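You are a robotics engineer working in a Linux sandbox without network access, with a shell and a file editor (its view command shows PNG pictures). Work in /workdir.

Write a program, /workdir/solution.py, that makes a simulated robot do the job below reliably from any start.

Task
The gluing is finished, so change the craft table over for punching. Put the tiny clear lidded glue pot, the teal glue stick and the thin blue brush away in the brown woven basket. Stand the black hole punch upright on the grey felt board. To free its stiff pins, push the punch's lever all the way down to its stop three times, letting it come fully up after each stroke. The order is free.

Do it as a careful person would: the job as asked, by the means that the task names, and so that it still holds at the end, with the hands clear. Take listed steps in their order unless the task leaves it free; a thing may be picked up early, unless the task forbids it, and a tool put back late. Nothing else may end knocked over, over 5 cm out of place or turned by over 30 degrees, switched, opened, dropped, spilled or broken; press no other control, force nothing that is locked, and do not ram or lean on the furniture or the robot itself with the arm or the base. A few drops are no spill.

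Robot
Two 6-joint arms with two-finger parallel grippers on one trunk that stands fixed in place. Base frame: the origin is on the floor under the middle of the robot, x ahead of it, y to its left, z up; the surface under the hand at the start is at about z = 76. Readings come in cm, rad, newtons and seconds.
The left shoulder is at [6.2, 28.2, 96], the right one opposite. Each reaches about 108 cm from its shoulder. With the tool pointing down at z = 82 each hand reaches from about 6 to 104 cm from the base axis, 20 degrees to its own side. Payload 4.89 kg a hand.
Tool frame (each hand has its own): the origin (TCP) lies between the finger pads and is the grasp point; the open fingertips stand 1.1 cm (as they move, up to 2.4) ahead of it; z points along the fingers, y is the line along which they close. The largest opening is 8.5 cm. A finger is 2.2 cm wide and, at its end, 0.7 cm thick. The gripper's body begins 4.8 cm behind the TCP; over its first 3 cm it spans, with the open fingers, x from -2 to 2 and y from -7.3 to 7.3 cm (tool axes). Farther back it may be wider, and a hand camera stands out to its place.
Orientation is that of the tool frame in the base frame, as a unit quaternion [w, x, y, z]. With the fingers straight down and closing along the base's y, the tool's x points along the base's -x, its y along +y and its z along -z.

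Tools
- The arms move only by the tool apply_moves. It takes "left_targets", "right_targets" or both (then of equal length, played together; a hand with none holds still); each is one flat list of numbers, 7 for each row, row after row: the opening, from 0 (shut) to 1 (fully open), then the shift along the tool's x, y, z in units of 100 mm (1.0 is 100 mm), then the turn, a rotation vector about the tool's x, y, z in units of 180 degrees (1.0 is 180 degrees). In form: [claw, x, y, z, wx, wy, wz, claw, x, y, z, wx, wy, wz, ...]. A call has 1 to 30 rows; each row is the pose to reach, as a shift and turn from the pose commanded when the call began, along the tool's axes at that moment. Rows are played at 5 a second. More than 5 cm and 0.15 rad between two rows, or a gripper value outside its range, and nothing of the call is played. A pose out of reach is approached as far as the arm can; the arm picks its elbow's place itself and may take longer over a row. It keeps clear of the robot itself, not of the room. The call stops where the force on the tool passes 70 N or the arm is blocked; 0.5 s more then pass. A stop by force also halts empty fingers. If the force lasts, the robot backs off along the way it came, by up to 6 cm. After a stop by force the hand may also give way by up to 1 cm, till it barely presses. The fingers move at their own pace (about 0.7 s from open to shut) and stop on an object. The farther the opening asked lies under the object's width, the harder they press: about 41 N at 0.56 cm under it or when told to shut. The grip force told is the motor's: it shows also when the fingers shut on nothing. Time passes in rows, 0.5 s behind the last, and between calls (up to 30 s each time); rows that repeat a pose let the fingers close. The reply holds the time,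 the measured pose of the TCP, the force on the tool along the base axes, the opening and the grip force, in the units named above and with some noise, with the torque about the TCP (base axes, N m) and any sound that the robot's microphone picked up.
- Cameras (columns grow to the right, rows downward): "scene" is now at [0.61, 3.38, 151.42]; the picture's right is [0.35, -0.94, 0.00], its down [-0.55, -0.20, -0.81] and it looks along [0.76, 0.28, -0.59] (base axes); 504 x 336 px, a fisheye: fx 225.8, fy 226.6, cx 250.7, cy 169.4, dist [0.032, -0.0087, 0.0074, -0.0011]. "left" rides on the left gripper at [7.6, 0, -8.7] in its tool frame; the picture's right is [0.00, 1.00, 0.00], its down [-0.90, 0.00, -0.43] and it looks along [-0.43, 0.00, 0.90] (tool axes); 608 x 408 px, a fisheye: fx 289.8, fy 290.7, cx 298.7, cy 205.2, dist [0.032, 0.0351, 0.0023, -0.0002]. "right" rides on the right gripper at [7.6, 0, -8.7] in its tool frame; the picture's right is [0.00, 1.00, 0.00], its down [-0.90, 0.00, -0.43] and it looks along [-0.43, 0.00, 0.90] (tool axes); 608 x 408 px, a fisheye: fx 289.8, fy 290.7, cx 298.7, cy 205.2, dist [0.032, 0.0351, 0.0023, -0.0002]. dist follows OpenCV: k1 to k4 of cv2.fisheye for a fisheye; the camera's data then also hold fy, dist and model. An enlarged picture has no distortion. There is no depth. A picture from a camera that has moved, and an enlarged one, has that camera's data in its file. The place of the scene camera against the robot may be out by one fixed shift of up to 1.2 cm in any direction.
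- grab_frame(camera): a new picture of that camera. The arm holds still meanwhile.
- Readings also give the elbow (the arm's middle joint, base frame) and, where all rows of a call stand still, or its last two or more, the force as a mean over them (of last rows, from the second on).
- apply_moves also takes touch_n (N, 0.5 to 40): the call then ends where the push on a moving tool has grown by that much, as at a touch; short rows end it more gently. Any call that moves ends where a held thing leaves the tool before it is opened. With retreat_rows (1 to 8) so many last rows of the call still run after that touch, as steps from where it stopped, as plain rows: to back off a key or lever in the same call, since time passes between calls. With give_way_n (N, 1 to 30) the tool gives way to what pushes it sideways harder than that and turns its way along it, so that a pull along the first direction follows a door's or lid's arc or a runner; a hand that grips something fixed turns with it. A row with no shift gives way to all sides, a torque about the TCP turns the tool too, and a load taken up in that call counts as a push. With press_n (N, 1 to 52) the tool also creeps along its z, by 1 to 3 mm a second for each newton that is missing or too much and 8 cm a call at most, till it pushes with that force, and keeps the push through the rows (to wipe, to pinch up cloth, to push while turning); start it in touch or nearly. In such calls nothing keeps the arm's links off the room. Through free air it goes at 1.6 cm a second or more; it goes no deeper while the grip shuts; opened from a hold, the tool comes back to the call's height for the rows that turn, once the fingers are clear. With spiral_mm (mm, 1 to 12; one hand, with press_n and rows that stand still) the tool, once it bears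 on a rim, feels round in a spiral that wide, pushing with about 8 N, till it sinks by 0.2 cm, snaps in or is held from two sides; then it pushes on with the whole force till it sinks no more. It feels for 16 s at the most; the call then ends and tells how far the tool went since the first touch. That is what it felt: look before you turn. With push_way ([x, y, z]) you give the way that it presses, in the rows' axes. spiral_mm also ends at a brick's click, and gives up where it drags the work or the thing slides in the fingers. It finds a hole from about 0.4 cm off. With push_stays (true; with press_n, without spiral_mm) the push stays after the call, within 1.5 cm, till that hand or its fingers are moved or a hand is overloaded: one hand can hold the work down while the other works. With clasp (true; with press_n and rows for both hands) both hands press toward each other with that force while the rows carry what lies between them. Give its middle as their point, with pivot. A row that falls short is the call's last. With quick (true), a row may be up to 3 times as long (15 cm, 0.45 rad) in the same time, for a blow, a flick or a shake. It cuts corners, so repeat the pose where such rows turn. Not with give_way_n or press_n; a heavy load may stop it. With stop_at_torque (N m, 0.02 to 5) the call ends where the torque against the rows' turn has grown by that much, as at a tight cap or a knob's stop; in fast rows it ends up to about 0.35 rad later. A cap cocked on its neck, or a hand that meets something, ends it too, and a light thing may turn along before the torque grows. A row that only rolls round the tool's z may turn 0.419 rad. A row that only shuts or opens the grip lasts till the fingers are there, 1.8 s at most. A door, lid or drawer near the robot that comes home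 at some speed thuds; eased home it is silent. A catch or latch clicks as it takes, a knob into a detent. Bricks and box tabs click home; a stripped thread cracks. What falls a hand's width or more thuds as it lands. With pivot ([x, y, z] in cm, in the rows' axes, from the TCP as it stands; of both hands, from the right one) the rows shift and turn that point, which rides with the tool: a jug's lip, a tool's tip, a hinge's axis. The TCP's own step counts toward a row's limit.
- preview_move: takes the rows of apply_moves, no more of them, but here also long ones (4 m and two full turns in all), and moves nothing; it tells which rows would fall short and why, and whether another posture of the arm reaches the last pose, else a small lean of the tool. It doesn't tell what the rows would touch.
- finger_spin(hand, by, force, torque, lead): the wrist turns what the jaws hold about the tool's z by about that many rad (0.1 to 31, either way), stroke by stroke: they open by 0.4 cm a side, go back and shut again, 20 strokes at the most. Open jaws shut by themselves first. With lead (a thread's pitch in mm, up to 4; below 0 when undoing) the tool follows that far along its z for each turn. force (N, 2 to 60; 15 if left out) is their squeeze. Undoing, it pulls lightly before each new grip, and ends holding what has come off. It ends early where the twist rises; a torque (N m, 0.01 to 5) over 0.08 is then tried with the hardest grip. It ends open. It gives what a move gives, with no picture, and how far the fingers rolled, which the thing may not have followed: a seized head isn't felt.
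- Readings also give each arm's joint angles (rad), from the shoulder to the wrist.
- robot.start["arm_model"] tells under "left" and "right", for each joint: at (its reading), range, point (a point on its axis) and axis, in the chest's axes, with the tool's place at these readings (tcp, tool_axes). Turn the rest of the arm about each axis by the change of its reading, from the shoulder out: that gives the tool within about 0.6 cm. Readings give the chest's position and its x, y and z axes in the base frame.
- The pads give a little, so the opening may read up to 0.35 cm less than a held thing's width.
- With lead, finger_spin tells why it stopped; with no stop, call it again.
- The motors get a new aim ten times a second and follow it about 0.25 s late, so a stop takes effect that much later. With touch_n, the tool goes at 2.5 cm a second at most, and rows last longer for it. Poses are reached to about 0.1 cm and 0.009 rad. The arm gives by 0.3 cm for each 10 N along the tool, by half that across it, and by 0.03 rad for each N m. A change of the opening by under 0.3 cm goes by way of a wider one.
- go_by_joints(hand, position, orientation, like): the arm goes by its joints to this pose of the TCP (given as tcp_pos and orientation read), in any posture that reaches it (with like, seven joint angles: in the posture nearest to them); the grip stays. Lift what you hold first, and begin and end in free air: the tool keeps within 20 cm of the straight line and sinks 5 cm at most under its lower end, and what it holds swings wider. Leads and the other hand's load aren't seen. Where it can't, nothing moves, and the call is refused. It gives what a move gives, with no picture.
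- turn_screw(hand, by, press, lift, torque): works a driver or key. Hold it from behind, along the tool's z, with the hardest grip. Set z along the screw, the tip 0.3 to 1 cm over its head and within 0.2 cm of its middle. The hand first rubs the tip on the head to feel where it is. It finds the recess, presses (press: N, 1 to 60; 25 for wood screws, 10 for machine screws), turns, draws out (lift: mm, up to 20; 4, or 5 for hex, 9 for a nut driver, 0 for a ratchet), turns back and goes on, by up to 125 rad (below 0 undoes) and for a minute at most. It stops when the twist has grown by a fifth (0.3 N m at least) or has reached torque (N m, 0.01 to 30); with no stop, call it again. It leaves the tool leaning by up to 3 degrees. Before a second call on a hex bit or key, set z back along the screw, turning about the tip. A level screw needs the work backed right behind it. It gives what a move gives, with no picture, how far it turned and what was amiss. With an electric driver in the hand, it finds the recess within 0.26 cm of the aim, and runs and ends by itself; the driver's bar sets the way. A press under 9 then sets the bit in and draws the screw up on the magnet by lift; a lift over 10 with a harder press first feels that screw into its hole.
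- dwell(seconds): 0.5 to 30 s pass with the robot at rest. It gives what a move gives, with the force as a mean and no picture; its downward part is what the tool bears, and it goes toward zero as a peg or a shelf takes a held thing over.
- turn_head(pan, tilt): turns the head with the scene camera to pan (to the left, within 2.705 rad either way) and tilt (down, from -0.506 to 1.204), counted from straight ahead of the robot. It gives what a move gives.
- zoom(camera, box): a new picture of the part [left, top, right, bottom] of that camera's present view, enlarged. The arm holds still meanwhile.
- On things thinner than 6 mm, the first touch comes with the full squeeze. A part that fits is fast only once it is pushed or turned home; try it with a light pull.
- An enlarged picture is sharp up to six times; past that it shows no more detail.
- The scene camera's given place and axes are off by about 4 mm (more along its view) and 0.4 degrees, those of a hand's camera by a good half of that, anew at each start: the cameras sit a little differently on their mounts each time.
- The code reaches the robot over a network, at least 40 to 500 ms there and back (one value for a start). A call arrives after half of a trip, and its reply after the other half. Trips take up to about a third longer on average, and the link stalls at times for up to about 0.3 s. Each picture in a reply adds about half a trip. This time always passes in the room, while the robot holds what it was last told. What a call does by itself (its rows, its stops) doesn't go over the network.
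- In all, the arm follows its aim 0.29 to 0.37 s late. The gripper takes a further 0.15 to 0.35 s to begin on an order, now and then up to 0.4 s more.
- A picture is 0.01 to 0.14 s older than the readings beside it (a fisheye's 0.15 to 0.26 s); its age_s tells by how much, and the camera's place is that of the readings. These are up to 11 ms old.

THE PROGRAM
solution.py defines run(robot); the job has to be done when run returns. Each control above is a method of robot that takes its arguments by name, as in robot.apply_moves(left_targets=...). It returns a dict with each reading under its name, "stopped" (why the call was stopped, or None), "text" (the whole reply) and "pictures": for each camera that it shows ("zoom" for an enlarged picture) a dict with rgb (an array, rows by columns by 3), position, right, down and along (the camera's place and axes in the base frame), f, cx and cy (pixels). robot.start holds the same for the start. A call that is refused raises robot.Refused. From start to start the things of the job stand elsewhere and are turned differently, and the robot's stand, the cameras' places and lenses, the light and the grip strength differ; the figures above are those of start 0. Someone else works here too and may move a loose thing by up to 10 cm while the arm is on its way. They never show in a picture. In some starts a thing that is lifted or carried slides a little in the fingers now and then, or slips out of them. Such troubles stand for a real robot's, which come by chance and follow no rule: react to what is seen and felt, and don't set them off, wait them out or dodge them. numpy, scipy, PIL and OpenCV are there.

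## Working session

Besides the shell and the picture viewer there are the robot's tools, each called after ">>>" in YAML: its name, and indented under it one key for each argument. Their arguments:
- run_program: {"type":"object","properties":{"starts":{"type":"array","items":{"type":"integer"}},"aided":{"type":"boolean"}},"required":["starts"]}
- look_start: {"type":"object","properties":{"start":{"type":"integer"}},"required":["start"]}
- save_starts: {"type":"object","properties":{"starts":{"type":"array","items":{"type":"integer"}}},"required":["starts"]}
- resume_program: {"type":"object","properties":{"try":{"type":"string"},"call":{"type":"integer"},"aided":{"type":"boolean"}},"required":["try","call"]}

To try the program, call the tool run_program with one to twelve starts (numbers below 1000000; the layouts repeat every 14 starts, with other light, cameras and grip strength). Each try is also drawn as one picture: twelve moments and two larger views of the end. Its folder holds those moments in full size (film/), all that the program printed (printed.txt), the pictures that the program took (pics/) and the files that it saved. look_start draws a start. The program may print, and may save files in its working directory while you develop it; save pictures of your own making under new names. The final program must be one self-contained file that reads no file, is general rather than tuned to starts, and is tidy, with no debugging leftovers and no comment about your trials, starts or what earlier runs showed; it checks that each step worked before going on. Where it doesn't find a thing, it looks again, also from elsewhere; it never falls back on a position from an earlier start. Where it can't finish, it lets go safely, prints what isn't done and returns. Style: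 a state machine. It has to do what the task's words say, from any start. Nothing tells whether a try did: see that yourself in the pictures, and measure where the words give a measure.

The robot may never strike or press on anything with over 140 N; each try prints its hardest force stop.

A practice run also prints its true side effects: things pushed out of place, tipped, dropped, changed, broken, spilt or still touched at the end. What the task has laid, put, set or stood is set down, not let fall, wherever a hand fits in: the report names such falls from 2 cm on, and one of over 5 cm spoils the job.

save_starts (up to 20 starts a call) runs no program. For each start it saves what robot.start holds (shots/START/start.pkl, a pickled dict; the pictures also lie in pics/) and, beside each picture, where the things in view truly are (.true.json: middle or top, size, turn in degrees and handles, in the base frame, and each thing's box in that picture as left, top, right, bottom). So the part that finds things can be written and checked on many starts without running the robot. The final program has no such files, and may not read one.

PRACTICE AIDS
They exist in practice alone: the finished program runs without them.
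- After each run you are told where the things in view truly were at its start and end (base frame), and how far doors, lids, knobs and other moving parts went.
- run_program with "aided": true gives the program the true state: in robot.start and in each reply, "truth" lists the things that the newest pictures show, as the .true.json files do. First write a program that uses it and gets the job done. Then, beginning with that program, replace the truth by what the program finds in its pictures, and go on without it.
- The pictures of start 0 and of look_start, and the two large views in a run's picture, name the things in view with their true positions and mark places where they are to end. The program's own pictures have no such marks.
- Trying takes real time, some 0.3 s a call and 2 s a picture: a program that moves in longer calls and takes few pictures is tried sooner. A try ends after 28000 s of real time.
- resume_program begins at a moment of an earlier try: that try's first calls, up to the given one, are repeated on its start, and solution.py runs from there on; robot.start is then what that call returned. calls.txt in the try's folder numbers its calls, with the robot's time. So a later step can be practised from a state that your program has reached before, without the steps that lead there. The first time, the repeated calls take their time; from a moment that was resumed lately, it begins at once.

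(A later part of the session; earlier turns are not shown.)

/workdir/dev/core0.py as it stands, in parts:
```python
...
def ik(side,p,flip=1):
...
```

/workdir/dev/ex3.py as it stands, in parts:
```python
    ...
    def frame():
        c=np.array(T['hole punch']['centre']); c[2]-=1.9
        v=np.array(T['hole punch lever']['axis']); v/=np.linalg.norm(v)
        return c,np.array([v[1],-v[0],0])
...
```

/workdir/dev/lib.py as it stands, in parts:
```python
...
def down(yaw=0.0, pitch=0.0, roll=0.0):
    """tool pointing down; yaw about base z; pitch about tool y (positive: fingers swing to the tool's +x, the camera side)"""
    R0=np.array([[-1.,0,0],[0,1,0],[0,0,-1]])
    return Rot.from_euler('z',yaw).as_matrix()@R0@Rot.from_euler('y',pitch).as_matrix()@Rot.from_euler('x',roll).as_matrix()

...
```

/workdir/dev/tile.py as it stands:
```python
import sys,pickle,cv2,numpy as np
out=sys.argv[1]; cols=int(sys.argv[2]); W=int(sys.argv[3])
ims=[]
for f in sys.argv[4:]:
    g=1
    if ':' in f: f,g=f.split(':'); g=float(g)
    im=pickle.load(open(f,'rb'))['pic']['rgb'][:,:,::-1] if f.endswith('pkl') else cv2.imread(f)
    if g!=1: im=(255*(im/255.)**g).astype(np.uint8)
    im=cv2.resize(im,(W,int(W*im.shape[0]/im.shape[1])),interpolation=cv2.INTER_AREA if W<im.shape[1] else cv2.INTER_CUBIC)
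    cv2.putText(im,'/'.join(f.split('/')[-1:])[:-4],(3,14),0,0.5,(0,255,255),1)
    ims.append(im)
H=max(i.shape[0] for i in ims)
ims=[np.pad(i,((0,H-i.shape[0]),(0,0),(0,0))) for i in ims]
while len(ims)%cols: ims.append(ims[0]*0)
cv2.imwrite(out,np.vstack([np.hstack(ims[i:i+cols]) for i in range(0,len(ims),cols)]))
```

```bash
cd /workdir; R=runs/005_start0; grep -v "^STOP stopped in row .* changed by" $R/printed.txt | head -42 | cut -c1-330; python3 dev/tile.py dev/t.png 4 450 $R/p0.pkl $R/p1.pkl $R/p2.pkl $R/p3.pkl $R/p4.pkl:0.6 $R/p5.pkl:0.6 $R/b0.pkl $R/b1.pkl
```

```text
0 corners [-1.08  0.05  1.16] [1.07 0.05 0.68] p_pos=[50.12,31.15,79.26] force=[0.2,-0.4,0.1] orque=[-0.02,-0.04,-0.02] width=0.0 force=33.3
3.5 corners [-4.49  0.02  1.65] [-2.51  0.02  0.69] p_pos=[47.14,31.12,79.33] force=[-0.6,-0.2,0.7] orque=[0.03,0.01,0.01] width=0.0 force=30.3
4.5 corners [-5.38  0.06  1.84] [-3.51  0.06  0.69] p_pos=[46.41,31.16,79.31] force=[-0.2,0.1,2.1] orque=[0.01,-0.02,-0.06] width=0.0 force=32.5
5.3 corners [-6.15  0.03  2.28] [-4.4   0.03  0.94] p_pos=[45.78,31.13,79.52] force=[0.1,0.3,1.1] orque=[0.02,-0.08,0.02] width=0.0 force=33.2
6.1 corners [-6.94  0.07  3.05] [-5.25  0.07  1.64] p_pos=[45.05,31.17,80.18] force=[0.0,-0.1,0.5] orque=[0.04,-0.06,-0.03] width=0.0 force=33.0
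6.8 corners [-7.55  0.    3.91] [-5.94  0.    2.41] p_pos=[44.49,31.1,80.92] force=[0.1,0.0,1.0] orque=[0.0,0.01,-0.01] width=0.0 force=32.5
    woven basket [49.6, 31.1, 83.3] -3.0 0 [76.0, 90.6]
    glue pot [84.1, 29.2, 77.2] -178.0 2 [76.1, 78.3]
p_pos=[84.01,29.23,79.37] force=[0.6,-0.1,-0.4] orque=[-0.02,0.02,0.02] width=4.0 force=0.1
p_pos=[84.01,29.23,79.38] force=[-0.2,-0.4,0.0] orque=[-0.02,0.0,-0.01] width=2.41 force=40.8
    glue pot [84.1, 29.2, 77.2] -178.0 2 [76.1, 78.3]
    glue pot [74.1, 29.3, 94.8] -178.0 2 [93.8, 95.9]
    glue pot [51.3, 29.9, 94.4] -178.0 2 [93.3, 95.4]
p_pos=[51.23,29.85,81.02] force=[-0.6,-0.3,0.2] orque=[0.0,-0.02,0.01] width=2.41 force=41.1
p_pos=[51.3,29.98,79.94] force=[-1.1,-0.7,1.4] orque=[0.0,0.06,-0.01] width=2.41 force=41.0
    glue pot [51.4, 29.9, 77.8] -178.0 2 [76.7, 78.8]
    glue pot [51.4, 29.9, 77.7] -178.0 0 [76.7, 78.8]
    woven basket [49.6, 31.1, 83.3] -3.0 0 [76.0, 90.6]
ERR [-12.75780762  12.17967706  -0.73      ] ['clock: 116.6', 'left hand out of reach, approached as far as the arm can: row 5 (row 5: the arm would meet the other arm; short by 3.0 cm and 0.105 rad)', "left joints allow a turn about the tool's z of: [3.142, -2.967]"]
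STOP stopped in row 5 (left hand): the force on the tool passed its limit at 90 N (the readings are from after the stop); the commanded pose is now the measured one
ERR [-11.89780762  11.75967706   0.        ] ['clock: 118.8', "left joints allow a turn about the tool's z of: [3.142, -2.967]", 'stops so far: 1, the hardest at 90 N', 'stopped in row 5 (left hand): the force on the tool passed its limit at 90 N (the readings are from after the stop); the commanded pose is now the measured one'
    glue brush [78.3, 9.6, 76.6] 32.0 30 [76.2, 77.1]
ERR [-11.95780762  11.74967706   0.        ] ['clock: 120.1', "left joints allow a turn about the tool's z of: [3.142, -2.967]", 'stops so far: 1, the hardest at 90 N', "stopped in row 3 (left hand): the force on the tool changed by as much as was asked; the commanded pose now lies on the row's line, as far along as the tool got
p_pos=[62.95,19.23,84.24] force=[-0.4,0.3,5.3] orque=[-0.03,-0.03,0.02] width=3.53 force=12.9
ERR [-11.96780762  11.75967706  -0.05      ] ['clock: 121.0', "left joints allow a turn about the tool's z of: [3.142, -2.967]", 'stops so far: 1, the hardest at 90 N']
p_pos=[62.94,19.24,84.25] force=[-0.2,-0.1,3.6] orque=[-0.03,-0.02,-0.02] width=3.53 force=13.3
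ERR [-11.96780762  11.75967706  -0.05      ] ['clock: 126.9', "left joints allow a turn about the tool's z of: [3.142, -2.967]", 'stops so far: 1, the hardest at 90 N']
p_pos=[62.94,19.24,84.25] force=[0.2,0.2,2.9] orque=[0.0,-0.02,0.0] width=3.53 force=12.9
    glue brush [78.3, 9.6, 76.6] 32.0 30 [76.2, 77.1]
STOP stopped in row 3 (left hand): the held thing left the tool; the commanded pose is now the measured one
ERR [-11.96780762  11.80967706   0.        ] ['clock: 128.1', "left joints allow a turn about the tool's z of: [3.142, -2.967]", 'stops so far: 1, the hardest at 90 N', 'stopped in row 3 (left hand): the held thing left the tool; the commanded pose is now the measured one']
p_pos=[62.94,19.29,85.79] force=[0.3,-0.3,1.0] orque=[0.0,-0.01,0.0] width=3.53 force=9.6
    glue brush [78.3, 9.6, 76.6] 32.0 30 [76.2, 77.1]
ERR [ 5.18016281 23.79166148 -0.82607076] ['clock: 132.9', "left joints allow a turn about the tool's z of: [2.793, -3.142]", 'stops so far: 1, the hardest at 90 N']
    glue brush [78.3, 9.6, 76.6] 32.0 30 [76.2, 77.1]
ERR [ 5.54016281 23.60166148 -0.96607076] ['clock: 139.8', "left joints allow a turn about the tool's z of: [2.793, -3.142]", 'stops so far: 1, the hardest at 90 N']
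p_pos=[53.52,52.66,88.43] force=[0.7,0.6,0.4] orque=[-0.03,-0.01,0.02] width=3.53 force=8.6
    glue brush [78.3, 9.6, 76.6] 32.0 30 [76.2, 77.1]
ERR [ 5.5788068  23.61499225 -0.98607076] ['clock: 143.9', "left joints allow a turn about the tool's z of: [2.793, -3.142]", 'stops so far: 1, the hardest at 90 N']
p_pos=[53.31,52.36,85.41] force=[-0.1,-0.5,-1.2] orque=[-0.01,-0.01,0.01] width=3.53 force=8.9
    glue brush [78.3, 9.6, 76.6] 32.0 30 [76.2, 77.1]
ERR [ 5.5788068  23.61499225 -0.97607076] ['clock: 150.1', "left joints allow a turn about the tool's z of: [2.793, -3.142]", 'stops so far: 1, the hardest at 90 N']
```

View /workdir/dev/t.png

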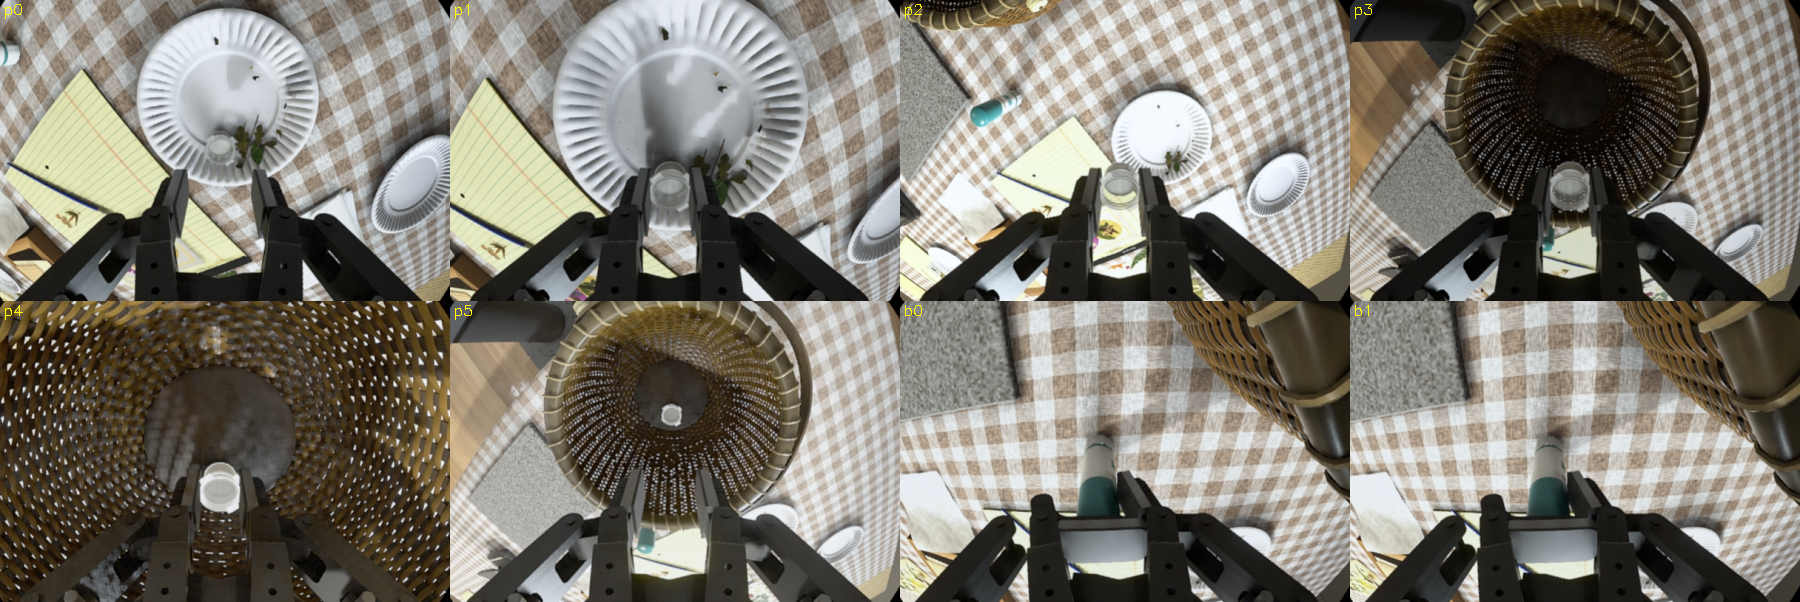

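```bash
cd /workdir; mkdir -p src; cat > src/a_head.py <<'E'
"""Change the craft table over from gluing to punching.

The left hand sets the glue pot, the glue stick and the brush down in the basket.  The right
hand pinches the punch by its lever, stands it on the felt board and strokes the lever.
Lengths are in cm, angles in rad, forces in N; places are in the base frame.
"""
import math
from dataclasses import dataclass, field

import cv2
import numpy as np
from scipy import ndimage, optimize
from scipy.spatial.transform import Rotation

UP = np.array([0.0, 0.0, 1.0])
TABLE = 76.0
CRUISE = TABLE + 17.5            # whatever travels above this height clears all things

BASKET_RIM_HEIGHT, BASKET_RIM_OUTER, BASKET_RIM_INNER = 13.7, 10.4, 8.85
BASKET_TOP, BASKET_HANDLE_REACH, BASKET_FLOOR = 14.6, 13.0, 0.7
BASKET_WALL = np.array([(0.0, 0.7), (4.4, 0.7), (7.0, 3.1), (7.8, 4.3), (8.85, 8.0), (8.85, 14.3),
                        (10.4, 14.3)])   # (radius, height) along the inside
BOARD_SIZE, BOARD_HEIGHT = np.array([30.0, 19.0]), 1.2
POT_RADIUS, POT_HEIGHT = 1.1, 2.1
STICK_RADIUS, STICK_LENGTH, STICK_CAP = 1.23, 9.7, 4.3
BRUSH_RADIUS, BRUSH_LENGTH, BRUSH_HANDLE = 0.25, 18.6, 15.5
LEVER_SLOPE, LEVER_TRAVEL = math.radians(14), 2.15
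LEVER_PINCH = (3.9, 6.9)         # (ahead of the punch's middle, above its foot)
LEVER_PUSH = (3.2, 7.35)


class Trouble(Exception):
    """A step did not work; the state machine recovers and tries again."""


class Slipped(Trouble):
    """The held thing has left the fingers."""


def heading(angle):
    return np.array([math.cos(angle), math.sin(angle), 0.0])


def bearing(vector):
    return math.atan2(vector[1], vector[0])


def wrapped(angle):
    return (angle + np.pi) % (2 * np.pi) - np.pi


def level_distance(a, b):
    return math.hypot(a[0] - b[0], a[1] - b[1])


def at_height(point, z):
    return np.array([point[0], point[1], z], float)

E
cat > src/b_kin.py <<'E'

# ---------------------------------------------------------------------------- arm geometry
# A pose is [x, y, z, yaw, pitch, roll].  With all angles 0 the fingers point down and the
# camera is on the robot's side; positive pitch swings the fingers toward the camera's side.

FULL_OPENING = 8.5
PAN_AXIS = np.array([6.0, 42.0, 96.0])
UPPER_ARM, FOREARM, WRIST_OFFSET, WRIST_LINK, TOOL_LENGTH = 42.5, 39.2, 13.4, 10.0, 24.2
JOINT_LOW = np.array([-2.9, -1.6, 0.22, -1.08, -2.93, -2.9])
JOINT_HIGH = np.array([2.9, 1.9, 2.8, 4.7, 2.93, 2.9])
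SIDE_SIGN = {"left": 1, "right": -1}


def pose(point, yaw=0.0, pitch=0.0, roll=0.0):
    return np.array([*point, yaw, pitch, roll], float)


def shifted(tool, shift):
    return tool + np.array([*shift, 0.0, 0.0, 0.0])


def tool_axes(tools):
    """Rotation matrices (columns: the tool's x, y, z) of one pose or many."""
    angles = np.reshape(tools, (-1, 6))[:, 3:] + [0.0, np.pi, 0.0]
    return Rotation.from_euler("ZYX", angles).as_matrix().reshape(np.shape(tools)[:-1] + (3, 3))


def pose_from_axes(point, matrix):
    yaw, pitch, roll = Rotation.from_matrix(matrix * [-1, 1, -1]).as_euler("ZYX")
    return pose(point, yaw, pitch, -roll)


def fingertip(opening):
    """How far the fingertips stand ahead of the TCP."""
    return math.sqrt(5.7 ** 2 - (opening / 2 - 0.6) ** 2) - 3.27


def between(start, end, step, turn):
    """Evenly spaced poses after start, up to and including end."""
    change = end - start
    count = max(1, math.ceil(np.linalg.norm(change[:3]) / step), math.ceil(np.abs(change[3:]).sum() / turn))
    return start + change * (np.arange(1, count + 1) / count)[:, None]


def arm_solution(side, tools, posture):
    """Joint angles, and points along the wrist and forearm, for each pose."""
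    sign, tools = SIDE_SIGN[side], np.reshape(tools, (-1, 6))
    matrices = tool_axes(tools)
    x, z = matrices[..., 0], matrices[..., 2]
    shoulder = PAN_AXIS * [1, sign, 1]
    wrist = tools[:, :3] - TOOL_LENGTH * z - shoulder
    span = np.maximum(np.hypot(wrist[:, 0], wrist[:, 1]), WRIST_OFFSET)
    pan = np.arctan2(wrist[:, 1], wrist[:, 0]) + np.arcsin(sign * WRIST_OFFSET / span)
    out = np.stack([np.cos(pan), np.sin(pan), 0 * pan], 1)
    across = np.cross(UP, out)
    link = np.cross(z, across)
    link *= posture / np.maximum(np.linalg.norm(link, axis=1, keepdims=True), 1e-9)
    knuckle = wrist - WRIST_LINK * link
    reach, rise = np.vecdot(knuckle, out), knuckle[:, 2]
    cosine = (reach ** 2 + rise ** 2 - UPPER_ARM ** 2 - FOREARM ** 2) / (2 * UPPER_ARM * FOREARM)
    bend = np.arccos(np.clip(cosine, -1, 1))
    lean = np.arctan2(reach, rise) - np.arctan2(FOREARM * np.sin(bend), UPPER_ARM + FOREARM * np.cos(bend))
    nod = wrapped(lean + bend - np.arctan2(np.vecdot(link, out), link[:, 2]) - 0.23) + 0.23 + np.pi / 2
    swing = np.arctan2(np.vecdot(z, np.cross(across, link)), -sign * np.vecdot(z, across))
    spin = sign * np.arctan2(np.vecdot(np.cross(link, x), z), -np.vecdot(link, x))
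    elbow = UPPER_ARM * (out * np.sin(lean)[:, None] + UP * np.cos(lean)[:, None])
    forearm_end = knuckle + sign * WRIST_OFFSET * across
    points = np.stack([knuckle, forearm_end, 0.75 * forearm_end + 0.25 * elbow, (forearm_end + elbow) / 2], 1)
    return np.stack([-sign * pan, lean, bend, nod, swing, spin], 1), points + shoulder


def within_limits(joints):
    return np.all((joints > JOINT_LOW) & (joints < JOINT_HIGH) & ((np.abs(joints) > 0.2) | (np.arange(6) != 4)), -1)


def hand_spheres(opening):
    """Spheres (x, y, z, radius) that cover the hand; the first eight are the fingers."""
    half, tip = opening / 2, fingertip(opening)
    knuckle = 5.0 + 0.11 * opening
    fingers = [(x, s * (half + 0.4), tip - back, 0.55) for s in (1, -1) for x in (0.55, -0.55) for back in (0.55, 1.8)]
    linkage = [(0, s * y, z, r) for s in (1, -1) for y, z, r in (
        (half + 1.2, tip - 4.0, 1.5), ((half + 1.2 + knuckle) / 2, -4.0, 1.5), (knuckle, -6.3, 1.3), (2.0, -7.5, 2.3))]
    housing = [(0, 0, z, 3.9) for z in (-12, -15, -18, -21)] + [(0, 0, -TOOL_LENGTH, 5.6)]
    fittings = [(8.1, 0, -10.0, 1.8), (5.3, 0, -11.4, 1.0), (-4.2, 0, -9.5, 1.6), (-4.2, 0, -11.0, 1.6)]
    return np.array(fingers + linkage + housing + fittings, float)


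def placed(spheres, tools):
    """Centres of spheres that ride with the tool, for each pose."""
    tools = np.reshape(tools, (-1, 6))
    return tools[:, None, :3] + np.einsum("nij,kj->nki", tool_axes(tools), spheres[:, :3])


@dataclass
class Post:
    """An upright cylinder on the table that the arm keeps away from."""
    centre: np.ndarray
    radius: float
    top: float

    def distance(self, points):
        outward = np.linalg.norm(points[..., :2] - self.centre[:2], axis=-1) - self.radius
        upward = points[..., 2] - self.top
        inside = np.minimum(np.maximum(outward, upward), 0)
        return np.hypot(np.maximum(outward, 0), np.maximum(upward, 0)) + inside


@dataclass
class Bowl:
    """The basket's wall, for a hand that reaches inside."""
    centre: np.ndarray

    def distance(self, points):
        radius = np.linalg.norm(points[..., :2] - self.centre[:2], axis=-1)
        section = np.stack([radius, points[..., 2] - TABLE], -1)[..., None, :]
        start, stretch = BASKET_WALL[1:-1], np.diff(BASKET_WALL[1:], axis=0)
        share = np.clip(np.vecdot(section - start, stretch) / np.vecdot(stretch, stretch), 0, 1)
        gap = np.linalg.norm(section - start - share[..., None] * stretch, axis=-1).min(-1)
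        beneath = section[..., 0, 1] < np.interp(radius, *BASKET_WALL.T)
        return np.where(beneath & (radius > BASKET_WALL[1, 0]), -gap, gap)


def clearance(side, tools, opening, obstacles, posture=1, load=None):
    """For each pose, the least gap between the arm and the obstacles; -inf if out of reach."""
    joints, links = arm_solution(side, tools, posture)
    spheres = hand_spheres(opening) if load is None else np.vstack([hand_spheres(opening), load])
    points = np.concatenate([placed(spheres, tools), links], 1)
    radii = np.concatenate([spheres[:, 3], np.full(links.shape[1], 5.6)])
    solid = np.ones(len(radii), bool)
    solid[:8] = solid[len(hand_spheres(opening)):len(spheres)] = False
    gaps = (points[:, solid, 2] - radii[solid] - TABLE).min(1)
    for obstacle in obstacles:
        gaps = np.minimum(gaps, (obstacle.distance(points) - radii).min(1))
    return np.where(within_limits(joints), gaps, -np.inf)

E
cat > src/c_arm.py <<'E'

# ---------------------------------------------------------------------------- moving

class Link:
    """The connection to the robot; keeps the newest readings."""

    def __init__(self, robot):
        self.robot, self.readings = robot, dict(robot.start)

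    def call(self, control, **arguments):
        try:
            reply = getattr(self.robot, control)(**arguments)
        except self.robot.Refused as refusal:
            raise Trouble(f"{control} was refused: {refusal}") from None
        self.readings.update(reply)
        return reply


class Arm:
    """One arm with its gripper and hand camera."""

    def __init__(self, link, side):
        self.link, self.side = link, side
        self.tool = self.measured_pose()
        self.opening = min(self.read("gripper_width"), FULL_OPENING)
        self.load = None        # spheres round the held thing, in the tool's frame
        picture, matrix = link.readings["pictures"][side], tool_axes(self.tool)
        self.lens = {key: value for key, value in picture.items() if key != "rgb"}
        self.picture_size = np.array(picture["rgb"].shape[1::-1])
        self.camera_mount = matrix.T @ (picture["position"] - self.tool[:3])
        self.camera_axes = {key: matrix.T @ picture[key] for key in ("right", "down", "along")}

    def read(self, name):
        return np.array(self.link.readings[f"{self.side}_{name}"], float)[()]

    def measured_pose(self):
        matrix = Rotation.from_quat(self.read("orientation"), scalar_first=True).as_matrix()
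        return pose_from_axes(self.read("tcp_pos"), matrix)

    @property
    def posture(self):
        """1 with the wrist as it is at rest, -1 with the wrist flipped over."""
        return 1 if self.read("joint angles")[5] > 0 else -1

    def adopt_measured_pose(self):
        measured = self.measured_pose()
        measured[3] = self.tool[3] + wrapped(measured[3] - self.tool[3])
        self.tool = measured

    def play(self, tools, **options):
        """Plays poses as rows.  Returns True if a touch ended them."""
        for first in range(0, len(tools), 20):
            batch, start = np.array(tools[first:first + 20]), self.tool
            matrix = tool_axes(start)
            turns = Rotation.from_matrix(matrix.T @ tool_axes(batch)).as_rotvec()
            rows = np.column_stack([np.full(len(batch), self.opening / FULL_OPENING),
                                    (batch[:, :3] - start[:3]) @ matrix / 10, turns / np.pi])
            reply = self.link.call("apply_moves", **{f"{self.side}_targets": rows.ravel().tolist()}, **options)
            self.tool, stop = batch[-1], reply["stopped"]
            if stop and "as much as was asked" in stop:
                line = np.vstack([start, batch])
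                line = np.vstack([between(a, b, 0.02, 0.002) for a, b in zip(line, line[1:])])
                self.tool = line[np.linalg.norm(line[:, :3] - self.read("tcp_pos"), axis=1).argmin()]
                return True
            if stop or "out of reach" in reply["text"]:
                self.adopt_measured_pose()
                if stop and "left the tool" in stop:
                    raise Slipped("it slipped out of the fingers")
                raise Trouble(stop or f"the {self.side} hand fell short of its aim")
        return False

    def move(self, *waypoints, step=4.0, turn=0.13, guard=None):
        """Moves in straight lines and checks the arrival.  With guard, a touch is trouble."""
        corners = [self.tool, *waypoints]
        tools = np.vstack([between(a, b, step, turn) for a, b in zip(corners, corners[1:])])
        if self.play([*tools, tools[-1]], **({"touch_n": guard} if guard else {})):
            raise Trouble(f"the {self.side} hand touched something on its way")
        if np.linalg.norm(self.read("tcp_pos") - self.tool[:3]) > 1.0:
            self.adopt_measured_pose()
            raise Trouble(f"the {self.side} hand did not arrive")

    def feel(self, shift, force, step=0.2):
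        """Creeps along shift till a touch; returns whether there was one."""
        return self.play(between(self.tool, shifted(self.tool, shift), step, 1.0), touch_n=force)

    def set_opening(self, opening):
        """Opens or shuts the fingers and returns their measured gap."""
        self.opening = opening
        self.play([self.tool] * 3)
        return self.read("gripper_width")

    def steady_force(self):
        self.link.call("dwell", seconds=0.8)
        return self.read("force")

    def raised(self, tool, posture):
        """The pose above this one at which hand and load clear all things, kept within reach."""
        spheres = hand_spheres(0) if self.load is None else np.vstack([hand_spheres(0), self.load])
        lowest = (placed(spheres, tool)[0, :, 2] - spheres[:, 3]).min()
        high = shifted(tool, UP * max(0.0, CRUISE - lowest))
        inward = heading(bearing(PAN_AXIS * [1, SIDE_SIGN[self.side], 1] - high[:3]))
        options = np.array([shifted(high, inward * pull) for pull in range(16)])
        return options[np.argmax(within_limits(arm_solution(self.side, options, posture)[0]))]

    def is_smooth(self, corners, posture):
        tools = np.vstack([corners[0]] + [between(a, b, 3.0, 0.1) for a, b in zip(corners, corners[1:])])
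        joints = arm_solution(self.side, tools, posture)[0]
        return within_limits(joints[1:]).all() and np.abs(np.diff(joints, axis=0)).max() < 0.6

    def travel(self, goal, posture=1):
        """Goes up, across and down to goal; the way down is guarded."""
        departure = self.raised(self.tool, self.posture)
        for winding in sorted((-1, 0, 1), key=lambda turns: abs(goal[3] + 2 * np.pi * turns - self.tool[3])):
            end = goal + [0, 0, 0, 2 * np.pi * winding, 0, 0]
            arrival = self.raised(end, posture)
            if posture == self.posture and self.is_smooth([departure, arrival], posture):
                self.move(departure, arrival, step=4.0 if self.load is None else 2.5)
                break
        else:
            end, arrival = goal, self.raised(goal, posture)
            self.move(self.raised(shifted(departure, 6 * UP), self.posture))
            self.swing_to(self.raised(shifted(arrival, 6 * UP), posture), posture)
            self.move(arrival)
        if np.linalg.norm(end - arrival) > 0.01:
            self.move(end, step=2.0, guard=6.0)

    def swing_to(self, goal, posture):
        joints = np.insert(arm_solution(self.side, goal, posture)[0][0], 2, 0.0)
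        orientation = Rotation.from_matrix(tool_axes(goal)).as_quat(scalar_first=True)
        reply = self.link.call("go_by_joints", hand=self.side, position=goal[:3].tolist(),
                               orientation=orientation.tolist(), like=joints.tolist())
        self.tool = goal
        if reply["stopped"] or np.linalg.norm(self.read("tcp_pos") - goal[:3]) > 1.0:
            self.adopt_measured_pose()
            raise Trouble(reply["stopped"] or f"the {self.side} arm did not swing round")

    def park(self):
        self.travel(pose((40.0, 48.0 * SIDE_SIGN[self.side], TABLE + 34)))

    def viewpoint(self, target, distance, azimuth=0.0, slant=0.0):
        """A reachable pose whose camera sees target along azimuth, slant away from straight down."""
        options, costs = [], []
        for more_slant in np.arange(0.0, 0.8, 0.1):
            for more_turn in (0.0, 0.4, -0.4, 0.8, -0.8, 1.3, -1.3, 2.0, -2.0):
                yaw, tilt = azimuth + more_turn, slant + more_slant
                tool = pose((0, 0, 0), yaw, 0.34 - tilt)
                eye = target - distance * (math.sin(tilt) * heading(yaw) - math.cos(tilt) * UP)
                options.append(shifted(tool, eye - tool_axes(tool) @ self.camera_mount))
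                costs.append(more_slant + 0.3 * abs(more_turn))
        options = np.array(options)
        usable = within_limits(arm_solution(self.side, options, 1)[0]) & (options[:, 2] > TABLE + 12)
        if not usable.any():
            raise Trouble(f"the {self.side} camera cannot be brought to look there")
        return options[np.where(usable, costs, np.inf).argmin()]

    def picture(self, target=None, half_span=None):
        """The hand camera's whole view, or an enlarged one of half_span round target."""
        tool = self.measured_pose()
        if target is None:
            data = self.link.call("grab_frame", camera=self.side)["pictures"][self.side]
        else:
            matrix = tool_axes(tool)
            lens = dict(self.lens, position=tool[:3] + matrix @ self.camera_mount,
                        **{key: matrix @ axis for key, axis in self.camera_axes.items()})
            half = lens["f"] * math.atan2(half_span, np.linalg.norm(target - lens["position"]))
            half = min(half, self.picture_size[1] / 2 - 1)
            centre = np.clip(project(lens, target), half, self.picture_size - half)
            box = [*(centre - half).tolist(), *(centre + half).tolist()]
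            data = self.link.call("zoom", camera=self.side, box=box)["pictures"]["zoom"]
        return View(data, tool, self.read("gripper_width"))

    def look(self, target, half_span, distance, azimuth=0.0, slant=0.0):
        if self.load is None:
            self.opening = FULL_OPENING
        self.travel(self.viewpoint(target, distance, azimuth, slant))
        return self.picture(target, half_span)

E
cat > src/d_view.py <<'E'

# ---------------------------------------------------------------------------- pictures

def project(camera, points):
    """Pixel places of base-frame points."""
    local = (points - camera["position"]) @ np.array([camera["right"], camera["down"], camera["along"]]).T
    if camera.get("model") == "fisheye":
        off_axis = np.maximum(np.hypot(local[..., 0], local[..., 1]), 1e-9)
        angle = np.arctan2(off_axis, local[..., 2])
        scale = angle * np.polyval([*camera["dist"][::-1], 1.0], angle ** 2) / off_axis
    else:
        scale = 1 / np.maximum(local[..., 2], 1e-3)
    focus = np.array([camera["f"], camera.get("fy", camera["f"])])
    return local[..., :2] * scale[..., None] * focus + [camera["cx"], camera["cy"]]


class View:
    """A picture with its camera, and a mask of what the robot's own fingers leave free."""

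    def __init__(self, data, tool, opening):
        self.camera, self.eye = data, np.array(data["position"], float)
        self.rgb = np.ascontiguousarray(data["rgb"])

E
python3 - <<'E'
exec(open('/workdir/src/a_head.py').read()+open('/workdir/src/b_kin.py').read())
p=pose([49.87,-31.16,98.33],-0.15-np.pi/2,0,-math.radians(76))
print(arm_solution('right',p,-1)[0], pose_from_axes(p[:3],tool_axes(p)), p)
p=pose([54.34,29.14,118.53],0.3,0.2,0.1); print(arm_solution('left',p,1), pose_from_axes(p[:3],tool_axes(p)))
exec(open('/workdir/dev/core0.py').read()); print(ik('left',p))
E
```

```text
[[ 0.045254   -0.17142434  2.40113961  0.41003128 -1.76017898 -1.52298699]] [ 49.87       -31.16        98.33        -1.72079633   0.
  -1.32645023] [ 49.87       -31.16        98.33        -1.72079633   0.
  -1.32645023]
(array([[-0.08233514,  0.061172  ,  1.37039318,  1.25752497,  1.43016713,
         0.21541796]]), array([[[ 48.38058346,  32.0517691 , 143.86075118],
        [ 47.27853876,  45.40637495, 143.86075118],
        [ 37.60625088,  44.60820137, 142.50069013],
        [ 27.93396299,  43.81002778, 141.14062909]]])) [5.4340e+01 2.9140e+01 1.1853e+02 3.0000e-01 2.0000e-01 1.0000e-01]
(array([-0.082,  0.061,  0.   ,  1.37 ,  1.258,  1.43 ,  0.215]), np.float64(143.9))
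```

```bash
cd /workdir; df -h . | tail -1; cat > src/f_job.py <<'E'

# ---------------------------------------------------------------------------- planning grips

@dataclass
class Grip:
    """How a small thing is taken: the tool's pose and the gaps of the fingers."""
    tool: np.ndarray
    opening: float
    width: float


def body_spheres(name, seen):
    """Spheres (x, y, z, radius) along a small thing, in the base frame."""
    radius, length = SHAPES[name]
    along = np.linspace(-1, 1, max(1, round(length))) * max(0.0, length / 2 - radius)
    return np.column_stack([seen.centre + along[:, None] * seen.axis, np.full(len(along), radius)])


@dataclass
class Heap:
    """Things that already lie in the basket, as spheres."""
    spheres: np.ndarray

    def distance(self, points):
        return (np.linalg.norm(points[..., None, :] - self.spheres[:, :3], axis=-1) - self.spheres[:, 3]).min(-1)


def best_pose(side, options, costs, opening, obstacles, lead_in, posture=1, load=None, least=0.3):
    """The cheapest pose that is reachable and clear, also all along the shift lead_in."""
    options = np.array(options)
    gaps = np.min([clearance(side, shifted(options, share * lead_in), opening, obstacles, posture, load)
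                   for share in np.linspace(0, 1, 6)], 0)
    total = np.where(gaps > least, np.array(costs) + 3 * np.maximum(0, 2.0 - gaps), np.inf)
    if not np.isfinite(total.min()):
        raise Trouble("there is no room for the hand")
    return options[total.argmin()]


def plan_grip(side, name, seen, obstacles):
    radius, length = SHAPES[name]
    opening = 2 * radius + 2.0
    if seen.upright:
        depth = 1.3 if name == POT else 2.6
        tips = [(seen.centre + UP * (length / 2 - depth), yaw) for yaw in np.radians(np.arange(-165, 180, 15))]
    else:
        # The end on the camera's side will point up in the basket; the grip is near that end.
        offset = length / 2 - ROD_PLACING[name].grip_from_top
        floor = seen.centre[2] - radius + (0.3 if name == STICK else 0.0)
        tips = [(at_height(seen.centre + s * offset * seen.axis, floor), bearing(-s * seen.axis)) for s in (1, -1)]
    options, costs = [], []
    for point, yaw in tips:
        for pitch in (0.0, -0.12, 0.12, -0.25, 0.25):
            tool = pose(point + UP * 1.1 * abs(math.sin(pitch)), yaw, pitch)
            options.append(shifted(tool, -fingertip(2 * radius) * tool_axes(tool)[:, 2]))
            costs.append(0.3 * abs(yaw) + 12 * abs(pitch) + seen.clutter(yaw))
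    return Grip(best_pose(side, options, costs, opening, obstacles, HOVER * UP), opening, 2 * radius)


def plan_stowing(side, name, seen, grip, load, basket, contents):
    """The tool's pose at which the held thing rests in the basket."""
    radius, length = SHAPES[name]
    obstacles = [Bowl(basket)] + ([Heap(contents)] if len(contents) else [])
    options, costs = [], []
    for yaw in np.radians(np.arange(-165, 180, 15)):
        if seen.upright:
            tool = pose((0, 0, 0), yaw, grip.tool[4])
            spots = [basket + 2.1 * heading(yaw + turn) for turn in np.radians(np.arange(0, 360, 45))]
            spots += [basket + away * heading(yaw) for away in (1.0, 1.5, 2.6)]
        else:
            placing = ROD_PLACING[name]
            tool = pose((0, 0, 0), yaw, grip.tool[4] + placing.incline)
            spots = [basket + placing.foot_from_middle * heading(yaw) + aside * heading(yaw + np.pi / 2)
                     for aside in (0.0, -1.2, 1.2)]
        riding = placed(load, tool)[0]
        foot = riding[riding[:, 2].argmin()]
        for spot in spots:
            options.append(shifted(tool, at_height(spot, TABLE + BASKET_FLOOR + radius) - foot))
            crowding = 0.0
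            if len(contents):
                gap = Heap(contents).distance(placed(load, options[-1])[0]).min() - radius
                crowding = 2 * max(0.0, 2.0 - gap) + 10 * max(0.0, 0.6 - gap)
            costs.append(0.3 * abs(wrapped(yaw - grip.tool[3])) + 0.2 * abs(yaw) + crowding)
    return best_pose(side, options, costs, grip.width + RELEASE_GAP, obstacles, 12 * UP, least=-0.5)


def pinch_pose(punch, hand_over, swing):
    """The pose that pinches the lever's front between the pads, swung round the lever's normal."""
    level = pose(punch.centre + LEVER_PINCH[0] * punch.axis + LEVER_PINCH[1] * UP,
                 wrapped(bearing(-punch.axis) + hand_over * np.pi / 2), 0.0, hand_over * (np.pi / 2 - LEVER_SLOPE))
    matrix = tool_axes(level) @ Rotation.from_euler("y", swing).as_matrix()
    tips = level[:3] + 1.2 * tool_axes(level)[:, 2]
    return pose_from_axes(tips - 1.2 * matrix[:, 2], matrix)


def turned_about(tool, point, angle):
    """The pose after a turn about the vertical through point."""
    offset = Rotation.from_euler("z", angle).apply(tool[:3] - point)
    return pose(point + offset, tool[3] + angle, tool[4], tool[5])


def carry_way(tool, punch, spot, angle):
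    """Poses that carry the pinched punch just over the board's height to spot, turning it by angle."""
    count = math.ceil(max(level_distance(spot, punch.centre) / 2.0, abs(angle) / 0.08, 1))
    way = at_height(spot - punch.centre, 0.0)
    lift = UP * (TABLE + BOARD_HEIGHT + CARRY_GAP - punch.centre[2])
    return np.array([shifted(turned_about(tool, punch.centre, angle * share), lift + way * share)
                     for share in np.linspace(0, 1, count + 1)])


def backed_off(tool):
    return shifted(tool, -PINCH_RUN * tool_axes(tool)[:, 2])


def plan_carry(side, tool, posture, punch, spot, obstacles):
    """The cost and poses of the best way to the board; the cost is inf if there is none."""
    best = (np.inf, None)
    for angle in np.radians(np.arange(-180, 181, 15)):
        way = carry_way(tool, punch, spot, angle)
        down = shifted(way[-1], -CARRY_GAP * UP)
        tools = np.vstack([way, down, backed_off(down), shifted(backed_off(down), 12 * UP)])
        gap = clearance(side, tools, PINCH_OPENING, obstacles, posture).min()
        joints = arm_solution(side, way, posture)[0]
        if gap > 1.0 and np.abs(np.diff(joints, axis=0)).max() < 0.45:
            cost = abs(angle) + max(0.0, 3.0 - gap) + 2 * max(0.0, 0.6 - np.abs(np.sin(joints[:, 4])).min())
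            best = min(best, (cost, way), key=lambda option: option[0])
    return best


def plan_pinch(side, punch, spot, obstacles):
    """The pinch pose and wrist posture from which the punch can best be taken to spot."""
    best = (np.inf, None, None)
    for swing in (0.0, 0.3, -0.3, 0.6, -0.6, 0.85, -0.85):
        for hand_over in (1, -1):
            for posture in (1, -1):
                tool = pinch_pose(punch, hand_over, swing)
                tools = np.array([tool, backed_off(tool), shifted(backed_off(tool), 10 * UP)])
                cost = 5 * abs(swing) + 0.2 * (posture < 0)
                if cost < best[0] and clearance(side, tools, PINCH_OPENING, obstacles, posture).min() > 1.2:
                    cost += plan_carry(side, tool, posture, punch, spot, obstacles)[0]
                    best = min(best, (cost, tool, posture), key=lambda option: option[0])
    if best[1] is None:
        raise Trouble("the lever cannot be reached")
    return best[1:]


# ---------------------------------------------------------------------------- the job

class Job:
    """The state machine: each state is a method that returns the next state."""

    def __init__(self, robot):
        self.link = Link(robot)
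        self.left, self.right = Arm(self.link, "left"), Arm(self.link, "right")
        self.eyes = Eyes(self.left, self.right)
        self.open_tasks = [POT, STICK, BRUSH, PUNCH, LEVER]
        self.failed_tasks = []
        self.troubles = dict.fromkeys(self.open_tasks, 0)
        self.task = None
        self.grip = self.stow_pose = self.pinch = None
        self.strokes = 0

    def run(self):
        state = self.choose_task
        while state:
            try:
                state = state()
            except Trouble as trouble:
                print(f"{self.task}: {trouble}")
                state = self.recover
        print("Not done: " + ", ".join(self.failed_tasks) if self.failed_tasks else "All done.")

    def obstacles(self, but=None):
        known, posts = self.eyes.known, []
        if BASKET in known:
            posts.append(Post(known[BASKET].centre, BASKET_HANDLE_REACH, TABLE + BASKET_TOP))
        if STICK in known and but != STICK and known[STICK].upright:
            posts.append(Post(known[STICK].centre, STICK_RADIUS, TABLE + STICK_LENGTH))
        if PUNCH in known and but != PUNCH:
            posts.append(Post(known[PUNCH].centre, 7.8, known[PUNCH].centre[2] + 7.5))
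        return posts

    def choose_task(self):
        if not self.open_tasks:
            return self.finish
        self.task = self.open_tasks[0]
        if self.troubles[self.task] >= MOST_TROUBLES:
            self.failed_tasks.append(self.open_tasks.pop(0))
            return self.choose_task
        return {PUNCH: self.find_punch, LEVER: self.find_lever}.get(self.task, self.find_thing)

    def task_done(self):
        self.open_tasks.remove(self.task)
        return self.choose_task

    # ---- the three small things

    def find_thing(self):
        self.eyes.find(BASKET)
        self.eyes.find(self.task)
        return self.approach_thing

    def approach_thing(self):
        arm = self.left
        for _ in range(4):
            seen = self.eyes.known[self.task]
            self.grip = plan_grip(arm.side, self.task, seen, self.obstacles(but=self.task))
            arm.opening = FULL_OPENING
            arm.travel(shifted(self.grip.tool, HOVER * UP))
            closer = self.eyes.confirm(arm, self.task)
            if level_distance(closer.centre, seen.centre) < 1.0 and closer.upright == seen.upright:
                self.grip.tool = shifted(self.grip.tool, closer.centre - seen.centre)
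                return self.grasp_thing
        raise Trouble("it keeps being somewhere else")

    def grasp_thing(self):
        arm, grip, seen = self.left, self.grip, self.eyes.known[self.task]
        arm.opening = grip.opening
        arm.move(shifted(grip.tool, HOVER * UP))
        if self.task == BRUSH:
            arm.move(shifted(grip.tool, 1.2 * UP), step=1.0, guard=3.0)
            if not arm.feel(-2.0 * UP, 2.0, step=0.15):
                raise Trouble("no surface was felt under it")
            arm.move(pose(at_height(arm.tool, arm.read("tcp_pos")[2] + 0.05), *arm.tool[3:]))
            grip.tool[2] = arm.tool[2]
        else:
            arm.move(grip.tool, step=1.0, guard=3.0)
        width = arm.set_opening(0.0)
        if not 0.3 * grip.width < width < grip.width + 0.7:
            raise Trouble(f"the fingers closed to {width:.1f} cm")
        spheres = body_spheres(self.task, seen)
        arm.load = np.column_stack([(spheres[:, :3] - grip.tool[:3]) @ tool_axes(grip.tool), spheres[:, 3]])
        arm.move(shifted(arm.tool, 4 * UP), step=1.2)
        return self.carry_thing

    def carry_thing(self):
        arm, seen = self.left, self.eyes.known[self.task]
        for _ in range(4):
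            basket = self.eyes.known[BASKET].centre
            self.stow_pose = plan_stowing(arm.side, self.task, seen, self.grip, arm.load, basket, self.eyes.contents())
            arm.travel(arm.raised(self.stow_pose, 1))
            if arm.read("gripper_width") < 0.3 * self.grip.width:
                raise Slipped("the fingers are empty")
            closer = self.eyes.confirm(arm, BASKET).centre
            if level_distance(closer, basket) < 1.5:
                self.stow_pose = shifted(self.stow_pose, closer - basket)
                return self.set_thing_down
        raise Trouble("the basket keeps being somewhere else")

    def set_thing_down(self):
        arm = self.left
        goal = pose(self.stow_pose[:3], *arm.tool[3:])
        arm.move(pose(at_height(goal, arm.tool[2]), *goal[3:]))
        if not arm.feel(UP * (goal[2] + 1.5 - arm.tool[2]), 2.5, step=0.5):
            arm.feel(-2.1 * UP, 1.3)
        if arm.tool[2] > goal[2] + 3.0:
            raise Trouble("it met something above the basket's floor")
        self.eyes.note_stowed(self.task, np.column_stack([placed(arm.load, arm.tool)[0], arm.load[:, 3]]))
        self.let_go(arm, self.grip.width + RELEASE_GAP)
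        return self.check_basket

    def let_go(self, arm, opening):
        arm.set_opening(opening)
        arm.load = None
        arm.move(shifted(arm.tool, -1.5 * tool_axes(arm.tool)[:, 2]), step=0.7)
        arm.move(arm.raised(arm.tool, arm.posture), step=2.0)

    def check_basket(self):
        if self.task not in self.eyes.look_into_basket():
            raise Trouble("it is not to be seen in the basket")
        return self.task_done

    # ---- the punch

    def find_punch(self):
        self.left.park()
        self.eyes.find(BOARD)
        self.eyes.find(PUNCH)
        return self.task_done if self.eyes.punch_is_on_board() else self.approach_lever

    def approach_lever(self):
        arm, punch = self.right, self.eyes.known[PUNCH]
        self.pinch, posture = plan_pinch(arm.side, punch, self.eyes.known[BOARD].centre, self.obstacles(but=PUNCH))
        arm.opening = PINCH_OPENING
        arm.travel(backed_off(self.pinch), posture)
        closer = self.eyes.confirm(arm, PUNCH)
        if level_distance(closer.centre, punch.centre) > 1.0 or closer.axis @ punch.axis < 0.98:
            raise Trouble("it has been moved")
        self.eyes.known[PUNCH] = punch
        return self.pinch_lever

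    def pinch_lever(self):
        arm = self.right
        arm.move(pose(self.pinch[:3], *arm.tool[3:]), step=1.0, guard=4.0)
        width = arm.set_opening(0.0)
        if not 0.4 < width < 1.8:
            raise Trouble(f"the fingers closed to {width:.1f} cm")
        arm.load = np.zeros((0, 4))
        return self.carry_punch

    def carry_punch(self):
        arm, punch = self.right, self.eyes.known[PUNCH]
        board = self.eyes.known[BOARD]
        _, way = plan_carry(arm.side, arm.tool, arm.posture, punch, board.centre, self.obstacles(but=PUNCH))
        if way is None:
            raise Trouble("there is no way to the board")
        arm.move(way[0], step=0.8)
        arm.move(*way[1:], step=2.1, turn=0.1)
        self.eyes.known[PUNCH] = Sighting(board.centre, punch.axis)
        return self.set_punch_down

    def set_punch_down(self):
        arm = self.right
        if not arm.feel(-(CARRY_GAP + 0.8) * UP, 3.0, step=0.25):
            raise Trouble("the board was not felt under it")
        arm.set_opening(PINCH_OPENING)
        arm.load = None
        arm.move(backed_off(arm.tool), step=1.2)
        return self.find_punch

    # ---- the strokes

    def find_lever(self):
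        arm, punch = self.right, self.eyes.known[PUNCH]
        top = punch.centre + LEVER_PUSH[0] * punch.axis + (LEVER_PUSH[1] + fingertip(0)) * UP
        options = [pose(top, wrapped(bearing(punch.axis) + turn)) for turn in np.arange(4) * np.pi / 2]
        costs = [abs(tool[3]) * 0.3 + index % 2 for index, tool in enumerate(options)]
        self.push = best_pose(arm.side, options, costs, 0.0, self.obstacles(but=PUNCH), 4 * UP)
        arm.opening = 0.0
        arm.travel(shifted(self.push, 4 * UP))
        self.eyes.confirm(arm, PUNCH)
        return self.stroke_lever

    def stroke_lever(self):
        arm = self.right
        arm.move(shifted(self.push, 1.0 * UP), step=1.0, guard=4.0)
        if not arm.feel(-2.0 * UP, 2.0, step=0.15):
            raise Trouble("the lever was not felt")
        top = arm.read("tcp_pos")[2]
        arm.feel(-5.0 * UP, 28.0, step=0.25)
        first = arm.steady_force()[2], arm.read("tcp_pos")[2]
        arm.play(between(arm.tool, shifted(arm.tool, -0.4 * UP), 0.2, 1))
        second = arm.steady_force()[2], arm.read("tcp_pos")[2]
        print('stroke', top - self.push[2], first, second)
        arm.move(shifted(self.push, 1.5 * UP), step=0.6)
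        self.strokes += 1
        return self.stroke_lever if self.strokes < 3 else self.task_done

    # ---- trouble and the end

    def recover(self):
        self.troubles[self.task] += 1
        for arm in (self.left, self.right):
            try:
                if arm.opening < 1:
                    arm.set_opening(min(FULL_OPENING, arm.read("gripper_width") + 2))
                arm.load = None
                if abs(arm.tool[5]) > 0.5:
                    arm.move(backed_off(arm.tool), step=1.2)
                arm.move(arm.raised(arm.tool, arm.posture), step=2.0)
            except Trouble as trouble:
                print(f"while backing off: {trouble}")
        return self.choose_task

    def finish(self):
        self.right.park()
        return None


def run(robot):
    Job(robot).run()
E
cat >> src/a_head.py <<'E'

POT, STICK, BRUSH = "glue pot", "glue stick", "brush"
BASKET, BOARD, PUNCH, LEVER = "basket", "felt board", "hole punch", "lever strokes"
SHAPES = {POT: (POT_RADIUS, POT_HEIGHT), STICK: (STICK_RADIUS, STICK_LENGTH), BRUSH: (BRUSH_RADIUS, BRUSH_LENGTH)}

HOVER, RELEASE_GAP = 6.0, 1.0
PINCH_OPENING, PINCH_RUN, CARRY_GAP = 3.6, 7.0, 1.6
MOST_TROUBLES = 6


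@dataclass
class RodPlacing:
    """How a thing that was picked up lying is leant in the basket."""
    grip_from_top: float
    incline: float
    foot_from_middle: float


ROD_PLACING = {STICK: RodPlacing(2.8, math.radians(35), -0.3), BRUSH: RodPlacing(4.6, math.radians(48), 4.0)}


@dataclass
class Sighting:
    """Where a thing is.  axis runs along it; for the punch, toward the lever's free end."""
    centre: np.ndarray
    axis: np.ndarray = field(default_factory=lambda: UP)
    clutter: object = lambda self, yaw=0: 0.0

    @property
    def upright(self):
        return self.axis[2] > 0.7

E
cat > dev/eyes_truth.py <<'E'

import json
NAMES={POT:'glue pot',STICK:'glue stick',BRUSH:'glue brush',BASKET:'woven basket',BOARD:'felt ironing board',PUNCH:'hole punch'}
LOG=[]; TRUTH={}
_call=Link.call
def call(self,control,**a):
    r=_call(self,control,**a)
    for t in r.get('truth') or []:
        if 'top' in t: continue
        o=TRUTH.get(t['name'])
        if o and t['name'] in NAMES.values() and np.linalg.norm(np.array(o['centre'])-t['centre'])>0.5: print('   [truth]',self.readings['clock'],t['name'],o['centre'],'->',t['centre'],t['yaw'],t['tilt'])
        TRUTH[t['name']]=t
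    if control in('zoom','grab_frame'):
        s=a['camera']
        LOG.append(dict(tag=TAG[0],side=s,tcp=self.readings.get(s+'_tcp_pos'),quat=self.readings.get(s+'_orientation'),width=self.readings.get(s+'_gripper_width'),truth={k:v for k,v in TRUTH.items() if k in NAMES.values() or 'lever' in k or 'plate' in k}))
        json.dump(LOG,open('log.json','w'))
    return r
Link.call=call
TAG=['']
class Eyes:
    def __init__(s,left,right):
        s.left,s.right=left,right; s.known={}; s.stowed={}
        for t in left.link.readings['truth']:
            if 'top' not in t: TRUTH[t['name']]=t
    def true(s,name):
        if NAMES[name] not in TRUTH: return Sighting(np.array([52,-4,77.2]))
        t=TRUTH[NAMES[name]]; c=np.array(t['centre']); ax=UP
        if name==BASKET: c[2]=TABLE
        if name==BOARD: c[2]=77.2
        if name==PUNCH: c[2]-=1.9; ax=heading(math.radians(t['yaw']-90))
        if name==BRUSH: ax=heading(math.radians(t['yaw']))
        if name==STICK and t['tilt']>45: ax=heading(math.radians(t['yaw'])); print('LYING',t)
        s.known[name]=Sighting(c,ax); return s.known[name]
    def find(s,name):
        TAG[0]='find '+name
        if name==BASKET:
            if BASKET not in s.known:
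                s.right.park()
                s.left.look(np.array([55,24,TABLE]),26,52); s.left.picture(); s.left.look(np.array([84,18,TABLE]),24,48); s.left.picture()
        elif name==POT:
            c=s.true(POT).centre; s.left.look(c+[-2,2,0],9,27)
        elif name in(STICK,BRUSH):
            c=s.true(name).centre; s.left.look(c,14,36)
        elif name==BOARD:
            s.right.look(np.array([52,-6,TABLE]),26,52)
        else:
            if PUNCH not in s.known: s.right.look(np.array([52,-42,TABLE]),26,52)
            c=s.true(name).centre+3*UP; s.right.look(c,11,32); s.right.look(c,11,32,0.8,0.7); s.right.look(c,11,32,-0.8,0.7)
        return s.true(name)
    def confirm(s,arm,name):
        TAG[0]='confirm '+name
        c=s.known[name].centre
        if name==BASKET: arm.picture()
        else: arm.picture(c+(3*UP if name==PUNCH else 0),{POT:5,STICK:7,BRUSH:12,PUNCH:11}[name])
        return s.true(name)
    def contents(s): return np.vstack([np.zeros((0,4)),*s.stowed.values()])
    def note_stowed(s,name,sph): s.stowed[name]=sph
    def look_into_basket(s):
        TAG[0]='into basket'; b=s.known[BASKET].centre
        s.left.look(b+8*UP,15,32); b=s.true(BASKET).centre
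        for n in s.stowed: print('    in basket',n,np.round(np.array(TRUTH[NAMES[n]]['centre'])-b,1),TRUTH[NAMES[n]]['tilt'],TRUTH[NAMES[n]]['foot_top_z'],'planned',np.round(s.stowed[n][:,:3].mean(0)-b,1))
        return [n for n in (POT,STICK,BRUSH) if level_distance(TRUTH[NAMES[n]]['centre'],b)<8]
    def punch_is_on_board(s): return level_distance(s.known[PUNCH].centre,s.known[BOARD].centre)<3
E
cat src/a_head.py src/b_kin.py src/c_arm.py src/d_view.py dev/eyes_truth.py src/f_job.py > solution.py
```

```text
/dev/vda        252G  1.6G   80G   2% /
```

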